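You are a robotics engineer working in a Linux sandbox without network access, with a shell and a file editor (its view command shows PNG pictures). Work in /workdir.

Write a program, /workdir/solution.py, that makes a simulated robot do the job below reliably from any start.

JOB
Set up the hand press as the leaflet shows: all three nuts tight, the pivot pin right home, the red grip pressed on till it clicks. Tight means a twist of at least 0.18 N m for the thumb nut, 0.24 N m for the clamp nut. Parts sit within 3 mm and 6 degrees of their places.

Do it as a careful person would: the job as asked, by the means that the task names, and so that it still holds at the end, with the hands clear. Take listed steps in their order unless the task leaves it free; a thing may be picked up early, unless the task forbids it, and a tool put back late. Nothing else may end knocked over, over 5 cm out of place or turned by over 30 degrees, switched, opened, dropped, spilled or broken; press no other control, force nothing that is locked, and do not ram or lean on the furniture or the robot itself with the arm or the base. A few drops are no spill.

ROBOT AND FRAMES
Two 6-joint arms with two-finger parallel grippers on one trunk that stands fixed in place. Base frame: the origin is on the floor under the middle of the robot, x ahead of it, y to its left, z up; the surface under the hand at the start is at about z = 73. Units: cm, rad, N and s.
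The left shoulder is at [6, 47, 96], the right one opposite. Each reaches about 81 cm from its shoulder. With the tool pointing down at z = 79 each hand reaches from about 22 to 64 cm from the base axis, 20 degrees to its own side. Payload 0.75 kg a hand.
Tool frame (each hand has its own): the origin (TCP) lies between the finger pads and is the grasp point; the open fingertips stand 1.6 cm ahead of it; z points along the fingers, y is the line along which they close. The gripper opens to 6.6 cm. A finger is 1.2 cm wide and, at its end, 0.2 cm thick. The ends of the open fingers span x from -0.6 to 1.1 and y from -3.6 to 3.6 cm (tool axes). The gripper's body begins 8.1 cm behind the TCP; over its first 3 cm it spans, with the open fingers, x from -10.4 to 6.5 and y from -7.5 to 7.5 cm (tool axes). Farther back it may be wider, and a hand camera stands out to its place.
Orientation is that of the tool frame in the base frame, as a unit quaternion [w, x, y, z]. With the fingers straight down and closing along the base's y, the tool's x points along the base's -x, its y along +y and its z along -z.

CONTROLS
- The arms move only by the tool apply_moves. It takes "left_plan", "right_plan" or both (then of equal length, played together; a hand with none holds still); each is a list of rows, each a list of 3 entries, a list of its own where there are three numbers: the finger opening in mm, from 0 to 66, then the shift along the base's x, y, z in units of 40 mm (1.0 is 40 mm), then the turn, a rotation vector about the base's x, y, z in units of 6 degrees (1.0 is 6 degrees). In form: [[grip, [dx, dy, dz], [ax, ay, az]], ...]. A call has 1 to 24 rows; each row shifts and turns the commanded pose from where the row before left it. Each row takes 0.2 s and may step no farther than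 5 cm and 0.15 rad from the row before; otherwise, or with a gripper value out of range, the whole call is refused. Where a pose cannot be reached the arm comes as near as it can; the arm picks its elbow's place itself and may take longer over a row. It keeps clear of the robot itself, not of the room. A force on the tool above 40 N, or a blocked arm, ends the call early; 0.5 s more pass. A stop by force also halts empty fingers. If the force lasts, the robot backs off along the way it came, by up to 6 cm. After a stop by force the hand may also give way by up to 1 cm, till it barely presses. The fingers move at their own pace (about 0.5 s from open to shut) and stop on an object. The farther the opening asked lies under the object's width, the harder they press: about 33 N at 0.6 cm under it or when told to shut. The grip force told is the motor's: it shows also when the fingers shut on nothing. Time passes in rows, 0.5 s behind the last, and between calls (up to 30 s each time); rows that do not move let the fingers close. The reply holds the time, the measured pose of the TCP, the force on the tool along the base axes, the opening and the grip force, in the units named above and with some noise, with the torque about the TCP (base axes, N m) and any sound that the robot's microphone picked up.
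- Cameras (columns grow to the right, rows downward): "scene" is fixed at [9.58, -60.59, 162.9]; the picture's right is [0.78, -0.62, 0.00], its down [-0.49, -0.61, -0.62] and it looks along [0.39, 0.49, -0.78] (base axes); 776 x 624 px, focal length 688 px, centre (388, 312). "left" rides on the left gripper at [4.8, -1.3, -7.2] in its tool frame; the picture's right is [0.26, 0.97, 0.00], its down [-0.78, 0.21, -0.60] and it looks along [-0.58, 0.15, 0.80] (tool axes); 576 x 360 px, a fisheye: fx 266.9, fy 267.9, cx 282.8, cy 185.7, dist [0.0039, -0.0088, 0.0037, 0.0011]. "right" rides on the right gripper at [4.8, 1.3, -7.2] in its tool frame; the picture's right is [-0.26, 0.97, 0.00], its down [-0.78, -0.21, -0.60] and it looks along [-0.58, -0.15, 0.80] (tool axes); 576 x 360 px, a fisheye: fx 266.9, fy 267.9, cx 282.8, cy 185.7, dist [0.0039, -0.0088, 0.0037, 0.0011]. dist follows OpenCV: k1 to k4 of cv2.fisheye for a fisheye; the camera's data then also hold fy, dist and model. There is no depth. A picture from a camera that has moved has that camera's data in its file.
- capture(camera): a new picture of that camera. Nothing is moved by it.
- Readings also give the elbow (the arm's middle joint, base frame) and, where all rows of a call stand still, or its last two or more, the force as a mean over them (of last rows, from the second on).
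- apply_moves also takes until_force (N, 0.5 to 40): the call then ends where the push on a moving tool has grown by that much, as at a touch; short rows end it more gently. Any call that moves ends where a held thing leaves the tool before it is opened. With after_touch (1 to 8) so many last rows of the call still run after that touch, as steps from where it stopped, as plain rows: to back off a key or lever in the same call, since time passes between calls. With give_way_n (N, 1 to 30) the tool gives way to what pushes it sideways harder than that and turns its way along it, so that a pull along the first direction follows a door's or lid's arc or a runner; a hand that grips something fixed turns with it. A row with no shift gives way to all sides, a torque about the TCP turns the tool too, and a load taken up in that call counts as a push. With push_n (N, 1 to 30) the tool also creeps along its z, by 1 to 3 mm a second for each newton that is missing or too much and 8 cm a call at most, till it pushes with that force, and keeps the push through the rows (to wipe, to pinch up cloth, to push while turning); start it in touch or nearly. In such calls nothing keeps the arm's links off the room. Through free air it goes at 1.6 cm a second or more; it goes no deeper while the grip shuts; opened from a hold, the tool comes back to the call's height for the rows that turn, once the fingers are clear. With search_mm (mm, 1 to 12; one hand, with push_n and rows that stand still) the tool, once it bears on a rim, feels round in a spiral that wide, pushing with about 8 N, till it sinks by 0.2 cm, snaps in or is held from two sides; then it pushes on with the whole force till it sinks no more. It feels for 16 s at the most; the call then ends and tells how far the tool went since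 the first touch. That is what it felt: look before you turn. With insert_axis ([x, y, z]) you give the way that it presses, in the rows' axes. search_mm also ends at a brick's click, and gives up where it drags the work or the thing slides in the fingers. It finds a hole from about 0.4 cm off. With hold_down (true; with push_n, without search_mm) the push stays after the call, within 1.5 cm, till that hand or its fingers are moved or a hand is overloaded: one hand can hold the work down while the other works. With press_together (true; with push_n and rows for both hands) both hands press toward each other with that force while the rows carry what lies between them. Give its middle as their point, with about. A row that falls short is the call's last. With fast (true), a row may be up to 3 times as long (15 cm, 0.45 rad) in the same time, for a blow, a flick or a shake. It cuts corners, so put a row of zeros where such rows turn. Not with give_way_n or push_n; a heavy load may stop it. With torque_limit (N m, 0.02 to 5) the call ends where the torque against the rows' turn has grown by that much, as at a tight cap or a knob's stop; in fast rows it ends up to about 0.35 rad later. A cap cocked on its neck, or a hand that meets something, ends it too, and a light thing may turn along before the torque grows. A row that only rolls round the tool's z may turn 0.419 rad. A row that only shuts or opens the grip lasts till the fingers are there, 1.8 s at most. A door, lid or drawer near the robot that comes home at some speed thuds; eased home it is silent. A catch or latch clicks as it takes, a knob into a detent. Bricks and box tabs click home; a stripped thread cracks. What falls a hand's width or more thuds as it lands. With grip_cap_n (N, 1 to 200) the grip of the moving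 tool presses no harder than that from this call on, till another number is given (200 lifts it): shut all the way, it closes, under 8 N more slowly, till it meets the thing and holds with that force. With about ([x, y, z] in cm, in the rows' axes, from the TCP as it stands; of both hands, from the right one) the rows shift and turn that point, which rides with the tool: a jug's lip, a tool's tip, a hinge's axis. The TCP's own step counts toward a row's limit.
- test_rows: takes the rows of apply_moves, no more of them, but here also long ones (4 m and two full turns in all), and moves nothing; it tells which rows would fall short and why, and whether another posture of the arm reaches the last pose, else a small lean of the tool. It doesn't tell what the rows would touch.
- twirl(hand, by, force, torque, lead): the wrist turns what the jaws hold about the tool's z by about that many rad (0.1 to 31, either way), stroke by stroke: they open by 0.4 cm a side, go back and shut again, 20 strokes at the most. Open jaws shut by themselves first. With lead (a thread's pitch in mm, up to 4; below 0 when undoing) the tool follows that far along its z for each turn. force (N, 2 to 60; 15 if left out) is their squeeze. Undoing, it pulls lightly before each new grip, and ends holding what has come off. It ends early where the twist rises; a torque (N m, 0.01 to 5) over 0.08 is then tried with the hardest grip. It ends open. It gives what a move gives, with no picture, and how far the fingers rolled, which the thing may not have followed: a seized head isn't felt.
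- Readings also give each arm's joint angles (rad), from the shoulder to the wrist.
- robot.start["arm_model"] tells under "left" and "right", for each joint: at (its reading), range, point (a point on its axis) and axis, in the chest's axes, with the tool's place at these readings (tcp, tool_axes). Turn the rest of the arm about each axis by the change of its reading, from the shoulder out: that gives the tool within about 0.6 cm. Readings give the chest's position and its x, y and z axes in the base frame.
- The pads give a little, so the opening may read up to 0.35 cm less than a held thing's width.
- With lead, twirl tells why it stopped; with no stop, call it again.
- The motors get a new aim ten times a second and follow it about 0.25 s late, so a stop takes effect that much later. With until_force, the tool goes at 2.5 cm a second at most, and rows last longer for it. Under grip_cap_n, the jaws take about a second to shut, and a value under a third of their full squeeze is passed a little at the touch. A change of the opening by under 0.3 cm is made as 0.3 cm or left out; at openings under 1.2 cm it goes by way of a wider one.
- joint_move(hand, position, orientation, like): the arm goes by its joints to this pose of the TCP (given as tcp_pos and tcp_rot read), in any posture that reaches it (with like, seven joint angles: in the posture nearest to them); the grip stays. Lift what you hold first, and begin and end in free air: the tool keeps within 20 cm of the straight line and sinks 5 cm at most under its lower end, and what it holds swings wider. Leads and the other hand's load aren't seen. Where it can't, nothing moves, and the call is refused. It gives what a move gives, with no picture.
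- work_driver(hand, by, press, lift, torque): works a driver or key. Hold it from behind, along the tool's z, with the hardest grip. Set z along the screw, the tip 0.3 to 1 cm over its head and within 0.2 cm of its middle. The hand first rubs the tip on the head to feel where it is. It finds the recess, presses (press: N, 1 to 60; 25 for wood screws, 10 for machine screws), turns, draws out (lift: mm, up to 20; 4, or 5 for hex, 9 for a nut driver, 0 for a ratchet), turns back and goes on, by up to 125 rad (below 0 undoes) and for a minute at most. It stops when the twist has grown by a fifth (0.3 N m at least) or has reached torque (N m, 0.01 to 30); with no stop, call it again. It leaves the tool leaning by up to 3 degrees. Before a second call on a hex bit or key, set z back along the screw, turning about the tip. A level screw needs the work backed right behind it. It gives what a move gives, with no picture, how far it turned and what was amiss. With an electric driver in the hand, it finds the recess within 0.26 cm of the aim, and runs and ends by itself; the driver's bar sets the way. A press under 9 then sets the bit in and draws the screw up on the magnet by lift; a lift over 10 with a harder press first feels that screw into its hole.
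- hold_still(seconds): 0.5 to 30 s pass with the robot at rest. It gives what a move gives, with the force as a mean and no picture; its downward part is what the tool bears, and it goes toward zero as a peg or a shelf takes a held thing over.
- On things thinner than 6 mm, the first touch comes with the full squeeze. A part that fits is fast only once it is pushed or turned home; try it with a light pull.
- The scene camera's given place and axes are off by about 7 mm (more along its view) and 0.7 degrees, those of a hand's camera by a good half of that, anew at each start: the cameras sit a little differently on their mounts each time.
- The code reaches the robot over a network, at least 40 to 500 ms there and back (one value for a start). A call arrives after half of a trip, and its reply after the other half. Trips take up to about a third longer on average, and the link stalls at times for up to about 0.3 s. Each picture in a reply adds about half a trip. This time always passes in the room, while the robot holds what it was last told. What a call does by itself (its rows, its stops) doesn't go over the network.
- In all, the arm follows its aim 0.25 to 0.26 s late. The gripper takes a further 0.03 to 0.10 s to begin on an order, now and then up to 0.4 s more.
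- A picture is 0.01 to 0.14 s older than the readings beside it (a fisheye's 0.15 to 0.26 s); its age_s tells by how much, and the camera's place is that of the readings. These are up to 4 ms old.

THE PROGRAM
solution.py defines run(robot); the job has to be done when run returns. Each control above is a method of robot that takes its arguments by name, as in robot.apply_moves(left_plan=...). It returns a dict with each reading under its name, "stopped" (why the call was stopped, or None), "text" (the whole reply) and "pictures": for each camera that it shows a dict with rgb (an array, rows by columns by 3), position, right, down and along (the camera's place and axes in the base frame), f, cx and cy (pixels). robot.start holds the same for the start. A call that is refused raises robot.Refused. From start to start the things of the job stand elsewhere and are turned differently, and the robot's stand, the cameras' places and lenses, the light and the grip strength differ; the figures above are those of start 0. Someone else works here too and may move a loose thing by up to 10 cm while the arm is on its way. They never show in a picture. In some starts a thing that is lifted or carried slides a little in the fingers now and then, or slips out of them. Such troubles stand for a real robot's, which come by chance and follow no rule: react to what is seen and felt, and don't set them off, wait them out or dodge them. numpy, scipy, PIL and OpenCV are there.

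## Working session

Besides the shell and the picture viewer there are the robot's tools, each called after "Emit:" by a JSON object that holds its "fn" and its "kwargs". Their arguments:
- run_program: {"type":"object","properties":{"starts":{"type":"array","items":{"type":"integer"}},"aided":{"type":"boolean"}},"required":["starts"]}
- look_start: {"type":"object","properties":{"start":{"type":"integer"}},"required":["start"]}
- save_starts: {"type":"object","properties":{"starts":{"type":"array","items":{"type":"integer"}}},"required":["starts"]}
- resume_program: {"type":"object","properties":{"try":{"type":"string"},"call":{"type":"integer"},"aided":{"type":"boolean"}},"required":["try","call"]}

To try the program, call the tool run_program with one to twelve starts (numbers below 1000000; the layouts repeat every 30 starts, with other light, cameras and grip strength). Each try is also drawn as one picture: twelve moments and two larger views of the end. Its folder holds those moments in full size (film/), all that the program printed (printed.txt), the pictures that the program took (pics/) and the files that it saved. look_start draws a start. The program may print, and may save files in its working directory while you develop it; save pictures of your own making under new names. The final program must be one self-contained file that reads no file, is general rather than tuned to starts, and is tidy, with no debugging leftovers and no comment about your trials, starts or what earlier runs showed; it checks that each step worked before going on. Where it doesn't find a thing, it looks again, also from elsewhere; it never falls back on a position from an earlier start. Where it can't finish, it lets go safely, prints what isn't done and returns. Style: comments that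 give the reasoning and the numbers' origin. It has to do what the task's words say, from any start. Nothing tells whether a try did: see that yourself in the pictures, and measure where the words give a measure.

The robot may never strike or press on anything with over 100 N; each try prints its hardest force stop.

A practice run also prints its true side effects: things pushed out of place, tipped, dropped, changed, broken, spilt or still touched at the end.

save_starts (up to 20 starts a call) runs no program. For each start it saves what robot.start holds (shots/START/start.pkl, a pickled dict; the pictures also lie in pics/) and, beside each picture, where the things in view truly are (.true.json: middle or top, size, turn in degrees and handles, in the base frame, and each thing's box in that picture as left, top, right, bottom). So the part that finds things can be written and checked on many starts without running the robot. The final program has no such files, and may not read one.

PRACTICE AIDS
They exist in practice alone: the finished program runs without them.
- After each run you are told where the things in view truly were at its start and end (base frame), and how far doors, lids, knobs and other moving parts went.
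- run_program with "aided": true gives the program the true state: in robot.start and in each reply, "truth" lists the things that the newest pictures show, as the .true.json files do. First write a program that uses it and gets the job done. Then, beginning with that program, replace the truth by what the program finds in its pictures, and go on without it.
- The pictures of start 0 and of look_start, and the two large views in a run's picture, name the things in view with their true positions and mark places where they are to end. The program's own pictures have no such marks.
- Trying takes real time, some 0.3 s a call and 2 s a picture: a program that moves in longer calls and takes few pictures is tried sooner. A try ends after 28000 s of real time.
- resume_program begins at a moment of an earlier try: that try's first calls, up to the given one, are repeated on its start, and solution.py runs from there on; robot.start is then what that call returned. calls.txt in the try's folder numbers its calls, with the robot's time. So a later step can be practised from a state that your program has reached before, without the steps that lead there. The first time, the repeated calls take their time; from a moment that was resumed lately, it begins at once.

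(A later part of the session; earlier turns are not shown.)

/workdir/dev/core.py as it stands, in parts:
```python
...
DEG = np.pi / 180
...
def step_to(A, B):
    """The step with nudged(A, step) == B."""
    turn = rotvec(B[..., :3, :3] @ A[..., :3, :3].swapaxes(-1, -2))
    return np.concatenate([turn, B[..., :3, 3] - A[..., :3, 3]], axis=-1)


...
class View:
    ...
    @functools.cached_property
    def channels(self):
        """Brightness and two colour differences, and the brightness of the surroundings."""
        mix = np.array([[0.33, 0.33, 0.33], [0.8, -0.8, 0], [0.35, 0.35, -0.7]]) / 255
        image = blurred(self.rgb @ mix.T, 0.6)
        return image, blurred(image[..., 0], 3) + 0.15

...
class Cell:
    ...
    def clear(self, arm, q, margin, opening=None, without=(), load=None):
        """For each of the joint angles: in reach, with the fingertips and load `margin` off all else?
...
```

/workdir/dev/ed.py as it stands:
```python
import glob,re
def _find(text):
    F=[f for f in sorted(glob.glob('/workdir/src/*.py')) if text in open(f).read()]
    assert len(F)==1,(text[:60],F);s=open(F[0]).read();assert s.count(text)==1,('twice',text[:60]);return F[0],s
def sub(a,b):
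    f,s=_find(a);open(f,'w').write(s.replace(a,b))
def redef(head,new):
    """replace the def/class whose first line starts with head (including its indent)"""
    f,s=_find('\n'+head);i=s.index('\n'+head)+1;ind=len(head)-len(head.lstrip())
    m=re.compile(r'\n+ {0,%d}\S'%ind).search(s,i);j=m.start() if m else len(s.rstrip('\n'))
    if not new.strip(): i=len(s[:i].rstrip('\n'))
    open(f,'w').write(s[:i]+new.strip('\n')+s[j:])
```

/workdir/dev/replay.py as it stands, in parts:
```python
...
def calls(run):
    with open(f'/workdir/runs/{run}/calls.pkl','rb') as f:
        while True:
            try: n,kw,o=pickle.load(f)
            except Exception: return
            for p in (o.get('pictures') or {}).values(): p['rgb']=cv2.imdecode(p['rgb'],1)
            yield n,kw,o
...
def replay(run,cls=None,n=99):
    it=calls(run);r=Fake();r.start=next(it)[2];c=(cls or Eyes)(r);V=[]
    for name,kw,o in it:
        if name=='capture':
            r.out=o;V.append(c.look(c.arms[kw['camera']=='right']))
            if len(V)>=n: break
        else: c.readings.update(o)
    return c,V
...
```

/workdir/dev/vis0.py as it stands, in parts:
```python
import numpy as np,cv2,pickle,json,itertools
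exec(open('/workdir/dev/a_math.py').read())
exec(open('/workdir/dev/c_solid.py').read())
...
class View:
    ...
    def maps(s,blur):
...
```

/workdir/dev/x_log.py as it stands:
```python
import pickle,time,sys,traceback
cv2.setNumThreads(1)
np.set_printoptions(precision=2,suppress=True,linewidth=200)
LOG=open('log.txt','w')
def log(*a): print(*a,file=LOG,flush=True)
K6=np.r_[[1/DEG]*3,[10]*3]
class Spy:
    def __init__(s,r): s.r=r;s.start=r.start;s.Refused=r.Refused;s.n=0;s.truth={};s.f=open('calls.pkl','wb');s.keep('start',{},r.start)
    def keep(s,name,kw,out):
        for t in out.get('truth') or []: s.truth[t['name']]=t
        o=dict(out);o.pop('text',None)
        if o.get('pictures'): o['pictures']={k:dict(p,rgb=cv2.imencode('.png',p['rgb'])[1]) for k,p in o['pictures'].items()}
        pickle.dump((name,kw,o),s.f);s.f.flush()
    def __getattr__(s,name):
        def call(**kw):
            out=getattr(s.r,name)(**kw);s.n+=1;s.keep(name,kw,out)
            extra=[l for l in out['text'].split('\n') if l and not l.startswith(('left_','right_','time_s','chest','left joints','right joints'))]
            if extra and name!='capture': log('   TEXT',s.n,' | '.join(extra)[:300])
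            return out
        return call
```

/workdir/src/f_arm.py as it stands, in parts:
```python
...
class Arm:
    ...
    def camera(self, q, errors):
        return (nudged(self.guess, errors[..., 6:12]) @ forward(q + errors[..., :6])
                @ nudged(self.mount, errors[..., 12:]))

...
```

Emit:
{"fn": "run_program", "kwargs": {"starts": [31,35,36,37,40,41,43,48,51,52,55,58]}}

```text
start 31: the program ran to its end; ended at 65 s after 34 calls; force stops 0; side effects: none; picture: runs/012_start31/film.png
truly, at the start (base frame, cm): lower die middle [29.2, -8.3, 75.1], turned 48.0 degrees; guide fence middle [26.9, 15.0, 73.6], turned 85.0 degrees; square spacer middle [54.6, 13.6, 76.6], turned -11.0 degrees; press head middle [66.3, 16.7, 77.8], turned 34.0 degrees; thick washer middle [34.5, 18.5, 74.9], turned -90.0 degrees; return spring middle [51.4, -27.9, 75.0], turned -166.0 degrees; press ram middle [61.9, -29.4, 78.5], turned 24.0 degrees; press lever middle [53.3, -21.8, 77.6], turned -85.0 degrees; pivot pin middle [34.5, -26.1, 75.5], turned -37.0 degrees; thumb nut middle [38.7, 12.5, 74.5], turned -20.0 degrees; thumb nut middle [49.3, -8.2, 74.5], turned -3.0 degrees; clamp nut middle [34.4, 36.8, 74.9], turned -48.0 degrees; lever grip middle [38.3, -15.2, 77.1], turned 178.0 degrees; press work board middle [45.5, 2.5, 75.4], turned -90.0 degrees; press base middle [50.5, 2.5, 82.5], turned -90.0 degrees
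truly, at the end (base frame, cm): lower die middle [29.2, -8.3, 75.1], turned 48.0 degrees; guide fence middle [26.9, 15.0, 73.6], turned 85.0 degrees; square spacer middle [54.6, 13.6, 76.6], turned -11.0 degrees; press head middle [66.3, 16.7, 77.8], turned 34.0 degrees; thick washer middle [34.5, 18.5, 74.9], turned -90.0 degrees; return spring middle [51.4, -27.9, 75.0], turned -166.0 degrees; press ram middle [61.9, -29.4, 78.5], turned 24.0 degrees; press lever middle [53.3, -21.8, 77.6], turned -85.0 degrees; pivot pin middle [34.5, -26.1, 75.5], turned -37.0 degrees; thumb nut middle [38.7, 12.5, 74.5], turned -20.0 degrees; thumb nut middle [49.3, -8.2, 74.5], turned -3.0 degrees; clamp nut middle [34.4, 36.8, 74.9], turned -48.0 degrees; lever grip middle [38.3, -15.2, 77.1], turned 178.0 degrees

start 35: the program ran to its end; ended at 84 s after 35 calls; force stops 0; side effects: none; picture: runs/012_start35/film.png
truly, at the start (base frame, cm): lower die middle [26.8, -6.7, 74.3], turned 90.0 degrees; guide fence middle [33.6, 7.7, 74.5], turned 131.0 degrees; square spacer middle [66.6, 12.9, 74.6], turned -61.0 degrees; press head middle [56.7, 33.3, 78.2], turned 109.0 degrees; thick washer middle [34.5, 18.5, 74.9], turned -90.0 degrees; return spring middle [58.8, -7.6, 75.0], turned -73.0 degrees; press ram middle [52.1, -12.7, 78.5], turned 25.0 degrees; press lever middle [53.3, -21.8, 77.6], turned -85.0 degrees; pivot pin middle [34.5, -26.1, 75.5], turned -39.0 degrees; thumb nut middle [50.4, 12.6, 74.5], turned -17.0 degrees; thumb nut middle [42.3, -9.2, 74.5], turned 103.0 degrees; clamp nut middle [27.9, 17.6, 74.6], turned -134.0 degrees; lever grip middle [39.5, -15.5, 77.1], turned 67.0 degrees; press work board middle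 [45.5, 2.5, 75.4], turned -90.0 degrees; press base middle [50.5, 2.5, 82.5], turned -90.0 degrees
truly, at the end (base frame, cm): lower die middle [26.8, -6.7, 74.3], turned 90.0 degrees; guide fence middle [33.6, 7.7, 74.5], turned 131.0 degrees; square spacer middle [66.6, 12.9, 74.6], turned -61.0 degrees; press head middle [56.7, 33.3, 78.2], turned 109.0 degrees; thick washer middle [34.5, 18.5, 74.9], turned -90.0 degrees; return spring middle [58.8, -7.6, 75.0], turned -73.0 degrees; press ram middle [52.1, -12.7, 78.5], turned 25.0 degrees; press lever middle [53.3, -21.8, 77.6], turned -85.0 degrees; pivot pin middle [34.5, -26.1, 75.5], turned -39.0 degrees; thumb nut middle [50.4, 12.6, 74.5], turned -17.0 degrees; thumb nut middle [42.3, -9.2, 74.5], turned 103.0 degrees; clamp nut middle [27.9, 17.6, 74.6], turned -134.0 degrees; lever grip middle [39.5, -15.5, 77.1], turned 67.0 degrees

start 36: the program ran to its end; ended at 81 s after 35 calls; force stops 0; side effects: none; picture: runs/012_start36/film.png
truly, at the start (base frame, cm): lower die middle [35.2, -33.5, 75.1], turned -170.0 degrees; guide fence middle [36.6, 3.8, 74.5], turned 78.0 degrees; square spacer middle [68.7, 12.9, 76.3], turned -133.0 degrees; press head middle [56.9, 26.3, 78.2], turned -108.0 degrees; thick washer middle [39.5, 13.5, 74.9], turned -90.0 degrees; return spring middle [64.7, -21.2, 75.0], turned 96.0 degrees; press ram middle [56.2, -13.4, 78.5], turned 54.0 degrees; press lever middle [58.3, -26.8, 77.6], turned -85.0 degrees; pivot pin middle [39.5, -31.1, 75.5], turned -37.0 degrees; thumb nut middle [54.0, 14.7, 74.5], turned 128.0 degrees; thumb nut middle [48.5, -13.2, 74.5], turned 106.0 degrees; clamp nut middle [39.7, 19.7, 74.9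], turned -178.0 degrees; lever grip middle [47.8, -30.1, 77.1], turned -44.0 degrees; press work board middle [50.5, -2.5, 75.4], turned -90.0 degrees; press base middle [55.5, -2.5, 82.5], turned -90.0 degrees
truly, at the end (base frame, cm): lower die middle [35.2, -33.5, 75.1], turned -170.0 degrees; guide fence middle [36.6, 3.8, 74.5], turned 78.0 degrees; square spacer middle [68.7, 12.9, 76.3], turned -133.0 degrees; press head middle [56.9, 26.3, 78.2], turned -108.0 degrees; thick washer middle [39.5, 13.5, 74.9], turned -90.0 degrees; return spring middle [64.7, -21.2, 75.0], turned 96.0 degrees; press ram middle [56.2, -13.4, 78.5], turned 54.0 degrees; press lever middle [58.3, -26.8, 77.6], turned -85.0 degrees; pivot pin middle [39.5, -31.1, 75.5], turned -37.0 degrees; thumb nut middle [54.0, 14.7, 74.5], turned 128.0 degrees; thumb nut middle [48.5, -13.2, 74.5], turned 106.0 degrees; clamp nut middle [39.7, 19.7, 74.9], turned -178.0 degrees; lever grip middle [47.8, -30.1, 77.1], turned -44.0 degrees

start 37: the program ran to its end; ended at 66 s after 33 calls; force stops 0; side effects: none; picture: runs/012_start37/film.png
truly, at the start (base frame, cm): lower die middle [43.1, 8.3, 75.1], turned -80.0 degrees; guide fence middle [23.1, -20.1, 74.3], turned -80.0 degrees; square spacer middle [52.0, 29.5, 76.6], turned -112.0 degrees; press head middle [52.6, 16.9, 78.2], turned -77.0 degrees; thick washer middle [29.5, 13.5, 74.9], turned -90.0 degrees; return spring middle [50.9, -39.1, 75.0], turned 100.0 degrees; press ram middle [53.1, -22.8, 78.5], turned -146.0 degrees; press lever middle [48.3, -26.8, 77.6], turned -85.0 degrees; pivot pin middle [29.5, -31.1, 75.5], turned -38.0 degrees; thumb nut middle [37.8, 14.4, 74.5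], turned -97.0 degrees; thumb nut middle [35.4, -21.0, 74.5], turned -18.0 degrees; clamp nut middle [32.1, 18.4, 74.9], turned -90.0 degrees; lever grip middle [36.0, -29.1, 77.1], turned -10.0 degrees; press base middle [45.5, -2.5, 82.5], turned -90.0 degrees; press work board middle [40.5, -2.5, 75.4], turned -90.0 degrees
truly, at the end (base frame, cm): lower die middle [43.1, 8.3, 75.1], turned -80.0 degrees; guide fence middle [23.1, -20.1, 74.3], turned -80.0 degrees; square spacer middle [52.0, 29.5, 76.6], turned -112.0 degrees; press head middle [52.6, 16.9, 78.2], turned -77.0 degrees; thick washer middle [29.5, 13.5, 74.9], turned -90.0 degrees; return spring middle [50.9, -39.1, 75.0], turned 100.0 degrees; press ram middle [53.1, -22.8, 78.5], turned -146.0 degrees; press lever middle [48.3, -26.8, 77.6], turned -85.0 degrees; pivot pin middle [29.5, -31.1, 75.5], turned -38.0 degrees; thumb nut middle [37.8, 14.4, 74.5], turned -97.0 degrees; thumb nut middle [35.4, -21.0, 74.5], turned -18.0 degrees; clamp nut middle [32.1, 18.4, 74.9], turned -90.0 degrees; lever grip middle [36.0, -29.1, 77.1], turned -10.0 degrees; tape measure middle [42.2, 75.8, 74.0], turned 130.0 degrees

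start 40: the program ran to its end; ended at 63 s after 32 calls; force stops 0; side effects: none; picture: runs/012_start40/film.png
truly, at the start (base frame, cm): lower die middle [38.2, -9.4, 75.1], turned 123.0 degrees; guide fence middle [32.9, 7.8, 74.5], turned -38.0 degrees; square spacer middle [54.3, 14.6, 76.6], turned -12.0 degrees; press head middle [57.8, 31.8, 78.2], turned -97.0 degrees; thick washer middle [34.5, 18.5, 74.9], turned -90.0 degrees; return spring middle [52.0, -9.7, 75.0], turned -90.0 degrees; press ram middle [51.0, -35.7, 78.5], turned -136.0 degrees; press lever middle [53.3, -21.8, 77.6], turned -85.0 degrees; pivot pin middle [34.5, -26.1, 75.5], turned -44.0 degrees; thumb nut middle [49.1, 14.9, 74.5], turned 85.0 degrees; thumb nut middle [43.1, -9.8, 74.5], turned -109.0 degrees; clamp nut middle [29.0, 27.9, 74.9], turned -59.0 degrees; lever grip middle [44.1, -24.3, 77.1], turned 44.0 degrees; press work board middle [45.5, 2.5, 75.4], turned -90.0 degrees; press base middle [50.5, 2.5, 82.5], turned -90.0 degrees
truly, at the end (base frame, cm): lower die middle [38.2, -9.4, 75.1], turned 123.0 degrees; guide fence middle [32.9, 7.8, 74.5], turned -38.0 degrees; square spacer middle [54.3, 14.6, 76.6], turned -12.0 degrees; press head middle [57.8, 31.8, 78.2], turned -97.0 degrees; thick washer middle [34.5, 18.5, 74.9], turned -90.0 degrees; return spring middle [52.0, -9.7, 75.0], turned -90.0 degrees; press ram middle [51.0, -35.7, 78.5], turned -136.0 degrees; press lever middle [53.3, -21.8, 77.6], turned -85.0 degrees; pivot pin middle [34.5, -26.1, 75.5], turned -44.0 degrees; thumb nut middle [49.1, 14.9, 74.5], turned 85.0 degrees; thumb nut middle [43.1, -9.8, 74.5], turned -109.0 degrees; clamp nut middle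 [29.0, 27.9, 74.9], turned -59.0 degrees; lever grip middle [44.1, -24.3, 77.1], turned 44.0 degrees

start 41: the program ran to its end; ended at 70 s after 33 calls; force stops 0; side effects: none; picture: runs/012_start41/film.png
truly, at the start (base frame, cm): lower die middle [37.7, -34.4, 75.1], turned -15.0 degrees; guide fence middle [35.5, 9.7, 74.5], turned 55.0 degrees; square spacer middle [59.0, 16.3, 76.6], turned 32.0 degrees; press head middle [57.9, 28.3, 78.2], turned -151.0 degrees; thick washer middle [34.5, 18.5, 74.9], turned -90.0 degrees; return spring middle [65.2, -14.2, 74.0], turned -83.0 degrees; press ram middle [57.6, -34.3, 78.5], turned -118.0 degrees; press lever middle [53.3, -21.8, 77.6], turned -85.0 degrees; pivot pin middle [34.5, -26.1, 75.5], turned -44.0 degrees; thumb nut middle [40.8, 19.0, 74.5], turned 121.0 degrees; thumb nut middle [46.0, -10.4, 74.5], turned 166.0 degrees; clamp nut middle [29.8, 31.8, 74.9], turned -109.0 degrees; lever grip middle [47.8, -17.3, 77.1], turned -87.0 degrees; press work board middle [45.5, 2.5, 75.4], turned -90.0 degrees; press base middle [50.5, 2.5, 82.5], turned -90.0 degrees; leaflet middle [76.1, -22.6, 86.3], turned -89.0 degrees
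truly, at the end (base frame, cm): lower die middle [37.7, -34.4, 75.1], turned -15.0 degrees; guide fence middle [35.5, 9.7, 74.5], turned 55.0 degrees; square spacer middle [59.0, 16.3, 76.6], turned 32.0 degrees; press head middle [57.9, 28.3, 78.2], turned -151.0 degrees; thick washer middle [34.5, 18.5, 74.9], turned -90.0 degrees; return spring middle [65.2, -14.2, 74.0], turned -83.0 degrees; press ram middle [57.6, -34.3, 78.5], turned -118.0 degrees; press lever middle [53.3, -21.8, 77.6], turned -85.0 degrees; pivot pin middle [34.5, -26.1, 75.5], turned -44.0 degrees; thumb nut middle [40.8, 19.0, 74.5], turned 121.0 degrees; thumb nut middle [46.0, -10.4, 74.5], turned 166.0 degrees; clamp nut middle [29.8, 31.8, 74.9], turned -109.0 degrees; lever grip middle [47.8, -17.3, 77.1], turned -87.0 degrees

start 43: the program ran to its end; ended at 64 s after 33 calls; force stops 0; side effects: none; picture: runs/012_start43/film.png
truly, at the start (base frame, cm): lower die middle [35.1, 10.1, 75.1], turned 108.0 degrees; guide fence middle [30.5, -1.9, 74.5], turned -68.0 degrees; square spacer middle [67.2, 14.0, 74.6], turned -8.0 degrees; press head middle [54.8, 24.2, 78.2], turned -101.0 degrees; thick washer middle [34.5, 18.5, 74.9], turned -90.0 degrees; return spring middle [59.7, -12.1, 75.0], turned -176.0 degrees; press ram middle [66.7, -33.9, 74.9], turned 72.0 degrees; press lever middle [53.3, -21.8, 77.6], turned -85.0 degrees; pivot pin middle [34.5, -26.1, 75.5], turned -38.0 degrees; thumb nut middle [50.4, 16.9, 74.5], turned -53.0 degrees; thumb nut middle [46.9, -12.5, 74.5], turned 86.0 degrees; clamp nut middle [33.8, 35.8, 74.9], turned -70.0 degrees; lever grip middle [41.8, -18.6, 77.1], turned -96.0 degrees; press work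 board middle [45.5, 2.5, 75.4], turned -90.0 degrees; press base middle [50.5, 2.5, 82.5], turned -90.0 degrees
truly, at the end (base frame, cm): lower die middle [35.1, 10.1, 75.1], turned 108.0 degrees; guide fence middle [30.5, -1.9, 74.5], turned -68.0 degrees; square spacer middle [67.2, 14.0, 74.6], turned -8.0 degrees; press head middle [54.8, 24.2, 78.2], turned -101.0 degrees; thick washer middle [34.5, 18.5, 74.9], turned -90.0 degrees; return spring middle [59.7, -12.1, 75.0], turned -176.0 degrees; press ram middle [66.7, -33.9, 74.9], turned 72.0 degrees; press lever middle [53.3, -21.8, 77.6], turned -85.0 degrees; pivot pin middle [34.5, -26.1, 75.5], turned -38.0 degrees; thumb nut middle [50.4, 16.9, 74.5], turned -53.0 degrees; thumb nut middle [46.9, -12.5, 74.5], turned 86.0 degrees; clamp nut middle [33.8, 35.8, 74.9], turned -70.0 degrees; lever grip middle [41.8, -18.6, 77.1], turned -96.0 degrees

start 48: the program ran to its end; ended at 84 s after 36 calls; force stops 0; side effects: none; picture: runs/012_start48/film.png
truly, at the start (base frame, cm): lower die middle [33.3, -7.5, 75.1], turned -113.0 degrees; guide fence middle [35.9, 5.2, 74.5], turned 109.0 degrees; square spacer middle [60.5, 23.8, 76.6], turned 4.0 degrees; press head middle [50.2, 26.9, 78.2], turned -94.0 degrees; thick washer middle [34.5, 18.5, 74.9], turned -90.0 degrees; return spring middle [62.2, -12.6, 75.0], turned -126.0 degrees; press ram middle [66.7, -36.0, 75.1], turned -105.0 degrees; press lever middle [53.3, -21.8, 77.6], turned -85.0 degrees; pivot pin middle [34.5, -26.1, 75.5], turned -38.0 degrees; thumb nut middle [45.6, 19.2, 74.5], turned 2.0 degrees; thumb nut middle [41.2, -13.8, 74.5], turned -54.0 degrees; clamp nut middle [29.7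, 37.4, 74.9], turned 142.0 degrees; lever grip middle [38.5, -23.7, 77.1], turned -73.0 degrees; press work board middle [45.5, 2.5, 75.4], turned -90.0 degrees; press base middle [50.5, 2.5, 82.5], turned -90.0 degrees
truly, at the end (base frame, cm): lower die middle [33.3, -7.5, 75.1], turned -113.0 degrees; guide fence middle [35.9, 5.2, 74.5], turned 109.0 degrees; square spacer middle [60.5, 23.8, 76.6], turned 4.0 degrees; press head middle [50.2, 26.9, 78.2], turned -94.0 degrees; thick washer middle [34.5, 18.5, 74.9], turned -90.0 degrees; return spring middle [62.2, -12.6, 75.0], turned -126.0 degrees; press ram middle [66.7, -36.0, 75.1], turned -105.0 degrees; press lever middle [53.3, -21.8, 77.6], turned -85.0 degrees; pivot pin middle [34.5, -26.1, 75.5], turned -38.0 degrees; thumb nut middle [45.6, 19.2, 74.5], turned 2.0 degrees; thumb nut middle [41.2, -13.8, 74.5], turned -54.0 degrees; clamp nut middle [29.7, 37.4, 74.9], turned 142.0 degrees; lever grip middle [38.5, -23.7, 77.1], turned -73.0 degrees

start 51: the program ran to its end; ended at 59 s after 32 calls; force stops 0; side effects: none; picture: runs/012_start51/film.png
truly, at the start (base frame, cm): lower die middle [41.4, -35.4, 75.1], turned -20.0 degrees; guide fence middle [33.3, -11.8, 74.5], turned -111.0 degrees; square spacer middle [52.6, -13.6, 76.6], turned -14.0 degrees; press head middle [52.3, 25.9, 78.2], turned 105.0 degrees; thick washer middle [34.5, 13.5, 74.9], turned -90.0 degrees; return spring middle [53.2, -41.5, 75.0], turned 52.0 degrees; press ram middle [54.3, -31.1, 78.5], turned 105.0 degrees; press lever middle [53.3, -26.8, 77.6], turned -85.0 degrees; pivot pin middle [34.5, -31.2, 75.5], turned -34.0 degrees; thumb nut middle [43.8, 16.3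, 74.5], turned 87.0 degrees; thumb nut middle [45.3, -16.7, 74.5], turned 90.0 degrees; clamp nut middle [27.6, 20.7, 74.5], turned -95.0 degrees; lever grip middle [45.8, -29.6, 77.1], turned -172.0 degrees; press work board middle [45.5, -2.5, 75.4], turned -90.0 degrees; press base middle [50.5, -2.5, 82.5], turned -90.0 degrees
truly, at the end (base frame, cm): lower die middle [41.4, -35.4, 75.1], turned -20.0 degrees; guide fence middle [33.3, -11.8, 74.5], turned -111.0 degrees; square spacer middle [52.6, -13.6, 76.6], turned -14.0 degrees; press head middle [52.3, 25.9, 78.2], turned 105.0 degrees; thick washer middle [34.5, 13.5, 74.9], turned -90.0 degrees; return spring middle [53.2, -41.5, 75.0], turned 52.0 degrees; press ram middle [54.3, -31.1, 78.5], turned 105.0 degrees; press lever middle [53.3, -26.8, 77.6], turned -85.0 degrees; pivot pin middle [34.5, -31.2, 75.5], turned -34.0 degrees; thumb nut middle [43.8, 16.3, 74.5], turned 87.0 degrees; thumb nut middle [45.3, -16.7, 74.5], turned 90.0 degrees; clamp nut middle [27.6, 20.7, 74.5], turned -95.0 degrees; lever grip middle [45.8, -29.6, 77.1], turned -172.0 degrees

start 52: the program ran to its end; ended at 65 s after 32 calls; force stops 0; side effects: none; picture: runs/012_start52/film.png
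truly, at the start (base frame, cm): lower die middle [31.7, 5.6, 74.3], turned 90.0 degrees; guide fence middle [36.6, -11.3, 74.5], turned 53.0 degrees; square spacer middle [58.2, 9.9, 76.6], turned -78.0 degrees; press head middle [61.6, 22.7, 78.2], turned -54.0 degrees; thick washer middle [39.5, 13.5, 74.9], turned -90.0 degrees; return spring middle [59.7, -39.3, 75.0], turned 170.0 degrees; press ram middle [67.0, -26.0, 78.5], turned -72.0 degrees; press lever middle [58.3, -26.8, 77.6], turned -85.0 degrees; pivot pin middle [39.5, -31.1, 75.5], turned -39.0 degrees; thumb nut middle [50.0, 14.4, 74.5], turned 143.0 degrees; thumb nut middle [45.0, -15.4, 74.5], turned 113.0 degrees; clamp nut middle [38.7, 28.0, 74.9], turned 44.0 degrees; lever grip middle [50.8, -21.6, 77.1], turned 87.0 degrees; press work board middle [50.5, -2.5, 75.4], turned -90.0 degrees; press base middle [55.5, -2.5, 82.5], turned -90.0 degrees
truly, at the end (base frame, cm): lower die middle [31.7, 5.6, 74.3], turned 90.0 degrees; guide fence middle [36.6, -11.3, 74.5], turned 53.0 degrees; square spacer middle [58.2, 9.9, 76.6], turned -78.0 degrees; press head middle [61.6, 22.7, 78.2], turned -54.0 degrees; thick washer middle [39.5, 13.5, 74.9], turned -90.0 degrees; return spring middle [59.7, -39.3, 75.0], turned 170.0 degrees; press ram middle [67.0, -26.0, 78.5], turned -72.0 degrees; press lever middle [58.3, -26.8, 77.6], turned -85.0 degrees; pivot pin middle [39.5, -31.1, 75.5], turned -39.0 degrees; thumb nut middle [50.0, 14.4, 74.5], turned 143.0 degrees; thumb nut middle [45.0, -15.4, 74.5], turned 113.0 degrees; clamp nut middle [38.7, 28.0, 74.9], turned 44.0 degrees; lever grip middle [50.8, -21.6, 77.1], turned 87.0 degrees

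start 55: the program ran to its end; ended at 79 s after 34 calls; force stops 0; side effects: none; picture: runs/012_start55/film.png
truly, at the start (base frame, cm): lower die middle [28.1, -25.2, 74.2], turned 75.0 degrees; guide fence middle [31.2, 5.5, 74.5], turned -53.0 degrees; square spacer middle [65.3, 21.1, 75.7], turned 68.0 degrees; press head middle [56.7, 26.7, 78.2], turned 12.0 degrees; thick washer middle [34.5, 18.5, 74.9], turned -90.0 degrees; return spring middle [62.2, 1.3, 75.0], turned -164.0 degrees; press ram middle [53.8, -17.1, 78.5], turned -97.0 degrees; press lever middle [53.3, -21.8, 77.6], turned -85.0 degrees; pivot pin middle [34.5, -26.1, 75.5], turned -42.0 degrees; thumb nut middle [50.4, 17.6, 74.5], turned 99.0 degrees; thumb nut middle [44.7, -9.9, 74.5], turned -87.0 degrees; clamp nut middle [39.7, 20.4, 74.9], turned -37.0 degrees; lever grip middle [41.3, -21.8, 77.1], turned -80.0 degrees; press work board middle [45.5, 2.5, 75.4], turned -90.0 degrees; press base middle [50.5, 2.5, 82.5], turned -90.0 degrees; leaflet middle [74.4, -26.2, 86.3], turned -87.0 degrees
truly, at the end (base frame, cm): lower die middle [28.1, -25.2, 74.2], turned 75.0 degrees; guide fence middle [31.2, 5.5, 74.5], turned -53.0 degrees; square spacer middle [65.3, 21.1, 75.7], turned 68.0 degrees; press head middle [56.7, 26.7, 78.2], turned 12.0 degrees; thick washer middle [34.5, 18.5, 74.9], turned -90.0 degrees; return spring middle [62.2, 1.3, 75.0], turned -164.0 degrees; press ram middle [53.8, -17.1, 78.5], turned -97.0 degrees; press lever middle [53.3, -21.8, 77.6], turned -85.0 degrees; pivot pin middle [34.5, -26.1, 75.5], turned -42.0 degrees; thumb nut middle [50.4, 17.6, 74.5], turned 99.0 degrees; thumb nut middle [44.7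, -9.9, 74.5], turned -87.0 degrees; clamp nut middle [39.7, 20.4, 74.9], turned -37.0 degrees; lever grip middle [41.3, -21.8, 77.1], turned -80.0 degrees

start 58: the program ran to its end; ended at 95 s after 39 calls; force stops 0; side effects: none; picture: runs/012_start58/film.png
truly, at the start (base frame, cm): lower die middle [43.9, -32.2, 75.1], turned 23.0 degrees; guide fence middle [32.2, -5.5, 74.5], turned 156.0 degrees; square spacer middle [67.7, 15.0, 74.6], turned -72.0 degrees; press head middle [53.5, 29.1, 78.2], turned -31.0 degrees; thick washer middle [34.5, 18.5, 74.9], turned -90.0 degrees; return spring middle [63.8, -25.2, 74.1], turned -132.0 degrees; press ram middle [57.9, -16.2, 78.5], turned 108.0 degrees; press lever middle [53.3, -21.8, 77.6], turned -85.0 degrees; pivot pin middle [34.5, -26.1, 75.5], turned -42.0 degrees; thumb nut middle [49.3, 14.0, 74.5], turned 59.0 degrees; thumb nut middle [41.4, -18.3, 74.5], turned 95.0 degrees; clamp nut middle [39.1, 31.1, 74.9], turned 23.0 degrees; lever grip middle [45.0, -23.2, 77.1], turned -94.0 degrees; press work board middle [45.5, 2.5, 75.4], turned -90.0 degrees; press base middle [50.5, 2.5, 82.5], turned -90.0 degrees; leaflet middle [78.2, -28.4, 86.3], turned -87.0 degrees
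truly, at the end (base frame, cm): lower die middle [43.9, -32.2, 75.1], turned 23.0 degrees; guide fence middle [32.2, -5.5, 74.5], turned 156.0 degrees; square spacer middle [67.7, 15.0, 74.6], turned -72.0 degrees; press head middle [53.5, 29.1, 78.2], turned -31.0 degrees; thick washer middle [34.5, 18.5, 74.9], turned -90.0 degrees; return spring middle [63.8, -25.2, 74.1], turned -132.0 degrees; press ram middle [57.9, -16.2, 78.5], turned 108.0 degrees; press lever middle [53.3, -21.8, 77.6], turned -85.0 degrees; pivot pin middle [34.5, -26.1, 75.5], turned -42.0 degrees; thumb nut middle [49.3, 14.0, 74.5], turned 59.0 degrees; thumb nut middle [41.4, -18.3, 74.5], turned 95.0 degrees; clamp nut middle [39.1, 31.1, 74.9], turned 23.0 degrees; lever grip middle [45.0, -23.2, 77.1], turned -94.0 degrees
```

```bash
cd /workdir
for d in runs/012_*; do echo $d $(grep support $d/log.txt | cut -d' ' -f3) $(grep -v support $d/log.txt | cut -c1-150); done; cd dev; cat > /tmp/k.py <<'EOF'
import sys;sys.path.insert(0,'/workdir/dev')
from replay import *
E=[];R=[]
for r in sorted(glob.glob('/workdir/runs/012_*')):
    c,V=replay(r.split('/')[-1])
    for a in c.arms:
        E.append(a.errors*np.r_[[1/DEG]*6,K6,K6]);R+=[step_to(a.camera(q,a.errors),C)*K6 for q,C,W in a.sightings]
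    for v in V: v.maps.clear();v.__dict__.pop('channels',None)
    pickle.dump(V,open(r+'/views.pkl','wb'))
print(np.std(E,0),np.mean(E,0));print(np.sqrt(np.diag(a.covariance))*np.r_[[1/DEG]*6,K6,K6]);print(np.percentile(np.abs(R),[50,90,100],axis=0))
EOF
python3 /tmp/k.py
```

```text
runs/012_start31 0.86 0.82 0.80 0.86 0.87 0.88 0.81 0.57 0.83 0.78 cpu 6.249573408
runs/012_start35 0.83 0.84 0.76 0.78 0.86 0.80 0.86 0.60 0.86 0.88 cpu 6.176133035
runs/012_start36 0.79 0.80 0.80 0.74 0.81 0.73 0.85 0.83 0.88 0.79 cpu 5.453972883
runs/012_start37 0.77 0.78 0.68 0.69 0.83 0.67 0.74 0.75 0.81 0.75 cpu 8.529041784
runs/012_start40 0.83 0.82 0.75 0.84 0.83 0.79 0.84 0.74 0.83 0.84 TEXT 30 the right upper arm leant on something, up to 17 N TEXT 32 the right upper arm leant on something, up to 17 N cpu 4.970156788
runs/012_start41 0.78 0.81 0.74 0.80 0.69 0.77 0.84 0.79 0.86 0.87 cpu 6.278513222
runs/012_start43 0.84 0.83 0.78 0.82 0.85 0.84 0.87 0.78 0.84 0.81 cpu 4.785505063
runs/012_start48 0.83 0.78 0.83 0.84 0.83 0.85 0.80 0.72 0.78 0.83 cpu 6.330963787
runs/012_start51 0.86 0.80 0.83 0.88 0.92 0.88 0.82 0.81 0.82 0.80 cpu 4.617283589
runs/012_start52 0.82 0.82 0.81 0.81 0.81 0.85 0.73 0.77 0.83 0.83 cpu 4.426838598
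runs/012_start55 0.82 0.80 0.75 0.83 0.74 0.78 0.77 0.71 0.80 0.73 cpu 5.784396914
runs/012_start58 0.79 0.84 0.72 0.84 0.81 0.80 0.78 0.79 0.85 0.79 cpu 5.737647632
[ 0.14  0.23  0.23  2.31  1.07  2.31  0.16  0.23  0.57 24.82 23.42  0.85  0.21  0.23  0.03  3.66  2.21  4.37] [-0.    0.09 -0.06  0.01  0.    0.75 -0.01 -0.02 -0.   -9.53 -8.45  0.23 -0.01  0.06  0.01 -0.73  0.37 -0.94]
[0.89 0.23 0.17 0.13 0.12 0.32 0.2  0.16 0.9  0.96 0.96 1.22 0.07 0.08 0.3  0.56 0.65 1.31]
[[0.03 0.05 0.02 0.29 0.21 0.22]
 [0.11 0.11 0.07 0.67 0.73 0.59]
 [0.21 0.23 0.18 1.58 1.86 1.06]]
```

```bash
cd /workdir/dev; cat > /tmp/k.py <<'EOF'
import sys;sys.path.insert(0,'/workdir/dev')
from replay import *
for i,(n,kw,o) in enumerate(calls('012_start40')):
    if i>26 and n!='capture': print(i,n,np.array(o['right_joint angles'])/DEG,o['right_tcp_pos'],o['right_elbow'])
M=[]
for r in sorted(glob.glob('/workdir/runs/012_*')):
    M+=[o[h+'_elbow']+list(np.array(o[h+'_joint angles'])/DEG) for n,kw,o in calls(r.split('/')[-1]) if n!='capture' and '40' not in r for h in('right','left')]
print(np.min(M,0),np.max(M,0))
EOF
python3 /tmp/k.py; ls ../runs/012_start40/film; python3 -c "
import cv2,glob,numpy as np
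F=sorted(glob.glob('/workdir/runs/012_start40/film/*'));I=[cv2.resize(cv2.imread(f),(580,460)) for f in F[9:12]];cv2.imwrite('/workdir/tmp/a.jpg',np.hstack(I))"
```

```text
28 apply_moves [ 40.79  13.41   0.   104.39 -52.6   70.82 -33.69] [45.89, -32.37, 96.61] [15.6, -38.68, 123.8]
30 apply_moves [ 66.98 -30.42   0.   152.01 -54.32  59.01 -20.4 ] [26.22, -34.93, 95.24] [2.1, -56.21, 124.9]
32 apply_moves [  0.11 -25.38   0.   115.39  -0.11  64.97   0.11] [36.97, -46.98, 107.54] [-1.5, -47.0, 125.69]
[  -2.1   -61.8   111.89  -39.88  -40.62    0.     41.31  -95.     21.31 -159.11] [ 31.01  51.29 126.61  80.9   47.38   0.   155.1   71.39 108.69 156.07]
00_0s.png
01_6s.png
02_12s.png
03_18s.png
04_26s.png
05_32s.png
06_32s.png
07_40s.png
08_45s.png
09_54s.png
10_63s.png
11_63s.png
```

View /workdir/tmp/a.jpg

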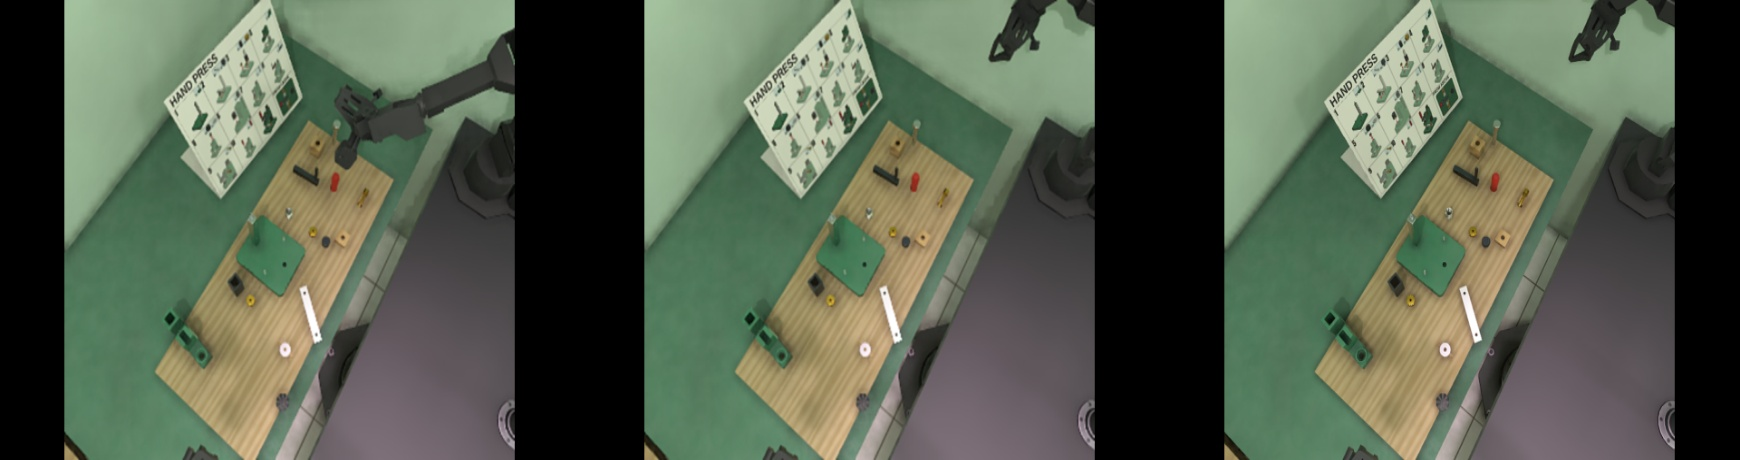

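```bash
cd /workdir && ls -la . src dev && wc -l src/*.py
```

```text
 camera reading = TCP reading*MOUNT + constant base-frame offset (~1mm, per arm/start) -> running median. build.sh: src/*.py -> dev/core.py ; ./build.sh dev/x.py -> solution.py with x appended; ./build.sh final
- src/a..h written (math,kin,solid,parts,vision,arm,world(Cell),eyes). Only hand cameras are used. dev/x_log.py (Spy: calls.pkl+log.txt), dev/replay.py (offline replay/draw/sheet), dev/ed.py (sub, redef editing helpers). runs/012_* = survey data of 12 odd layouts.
.:
total 92
drwxr-xr-x  9 agent agent  4096 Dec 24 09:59 .
drwxr-xr-x 22 root  root   4096 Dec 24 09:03 ..
-rwxr-xr-x  1 agent agent   389 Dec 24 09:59 build.sh
drwxr-xr-x  3 agent agent  4096 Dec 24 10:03 dev
drwxr-xr-x  2 agent agent  4096 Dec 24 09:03 pics
drwxr-xr-x 26 agent agent  4096 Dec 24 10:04 runs
drwxr-xr-x 32 agent agent  4096 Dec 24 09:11 shots
-rw-r--r--  1 agent agent 47150 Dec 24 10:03 solution.py
drwxr-xr-x  2 agent agent  4096 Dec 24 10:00 src
drwxr-xr-x  3 agent agent  4096 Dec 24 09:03 start0
drwxr-xr-x  2 agent agent  4096 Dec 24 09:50 tmp

dev:
total 144
drwxr-xr-x 3 agent agent  4096 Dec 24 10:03 .
drwxr-xr-x 9 agent agent  4096 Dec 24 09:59 ..
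drwxr-xr-x 2 agent agent  4096 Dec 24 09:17 __pycache__
-rw-r--r-- 1 agent agent  1983 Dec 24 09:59 a_math.py
-rw-r--r-- 1 agent agent   848 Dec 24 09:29 ba0.py
-rw-r--r-- 1 agent agent  3239 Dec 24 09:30 ba1.py
-rw-r--r-- 1 agent agent  1600 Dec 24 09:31 ba2.py
-rw-r--r-- 1 agent agent  2936 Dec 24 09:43 ba3.py
-rw-r--r-- 1 agent agent  3008 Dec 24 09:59 c_solid.py
-rw-r--r-- 1 agent agent  3357 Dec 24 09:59 carve.py
-rw-r--r-- 1 agent agent 45737 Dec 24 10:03 core.py
-rw-r--r-- 1 agent agent   909 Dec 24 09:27 crops.py
-rw-r--r-- 1 agent agent   678 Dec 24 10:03 ed.py
-rw-r--r-- 1 agent agent  1606 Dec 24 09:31 err.py
-rw-r--r-- 1 agent agent  1579 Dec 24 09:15 kin.py
-rw-r--r-- 1 agent agent  1609 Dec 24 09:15 planviews.py
-rw-r--r-- 1 agent agent  5481 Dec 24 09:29 pm.py
-rw-r--r-- 1 agent agent  1625 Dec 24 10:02 replay.py
-rw-r--r-- 1 agent agent  3413 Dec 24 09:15 rig0.py
-rw-r--r-- 1 agent agent   331 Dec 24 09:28 tri.py
-rw-r--r-- 1 agent agent  4906 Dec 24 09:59 vis0.py
-rw-r--r-- 1 agent agent  1056 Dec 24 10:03 x_log.py
-rw-r--r-- 1 agent agent   353 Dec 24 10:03 x_survey.py

src:
total 68
drwxr-xr-x 2 agent agent  4096 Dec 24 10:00 .
drwxr-xr-x 9 agent agent  4096 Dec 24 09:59 ..
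-rw-r--r-- 1 agent agent  2075 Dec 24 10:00 a_math.py
-rw-r--r-- 1 agent agent  1805 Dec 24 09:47 b_kin.py
-rw-r--r-- 1 agent agent  5450 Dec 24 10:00 c_solid.py
-rw-r--r-- 1 agent agent  3631 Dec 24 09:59 d_parts.py
-rw-r--r-- 1 agent agent 10742 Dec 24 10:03 e_vision.py
-rw-r--r-- 1 agent agent  9660 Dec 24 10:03 f_arm.py
-rw-r--r-- 1 agent agent  6440 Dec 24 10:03 g_world.py
-rw-r--r-- 1 agent agent  5920 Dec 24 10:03 h_eyes.py
   83 src/a_math.py
   38 src/b_kin.py
  112 src/c_solid.py
   49 src/d_parts.py
  200 src/e_vision.py
  191 src/f_arm.py
  125 src/g_world.py
  105 src/h_eyes.py
  903 total
```

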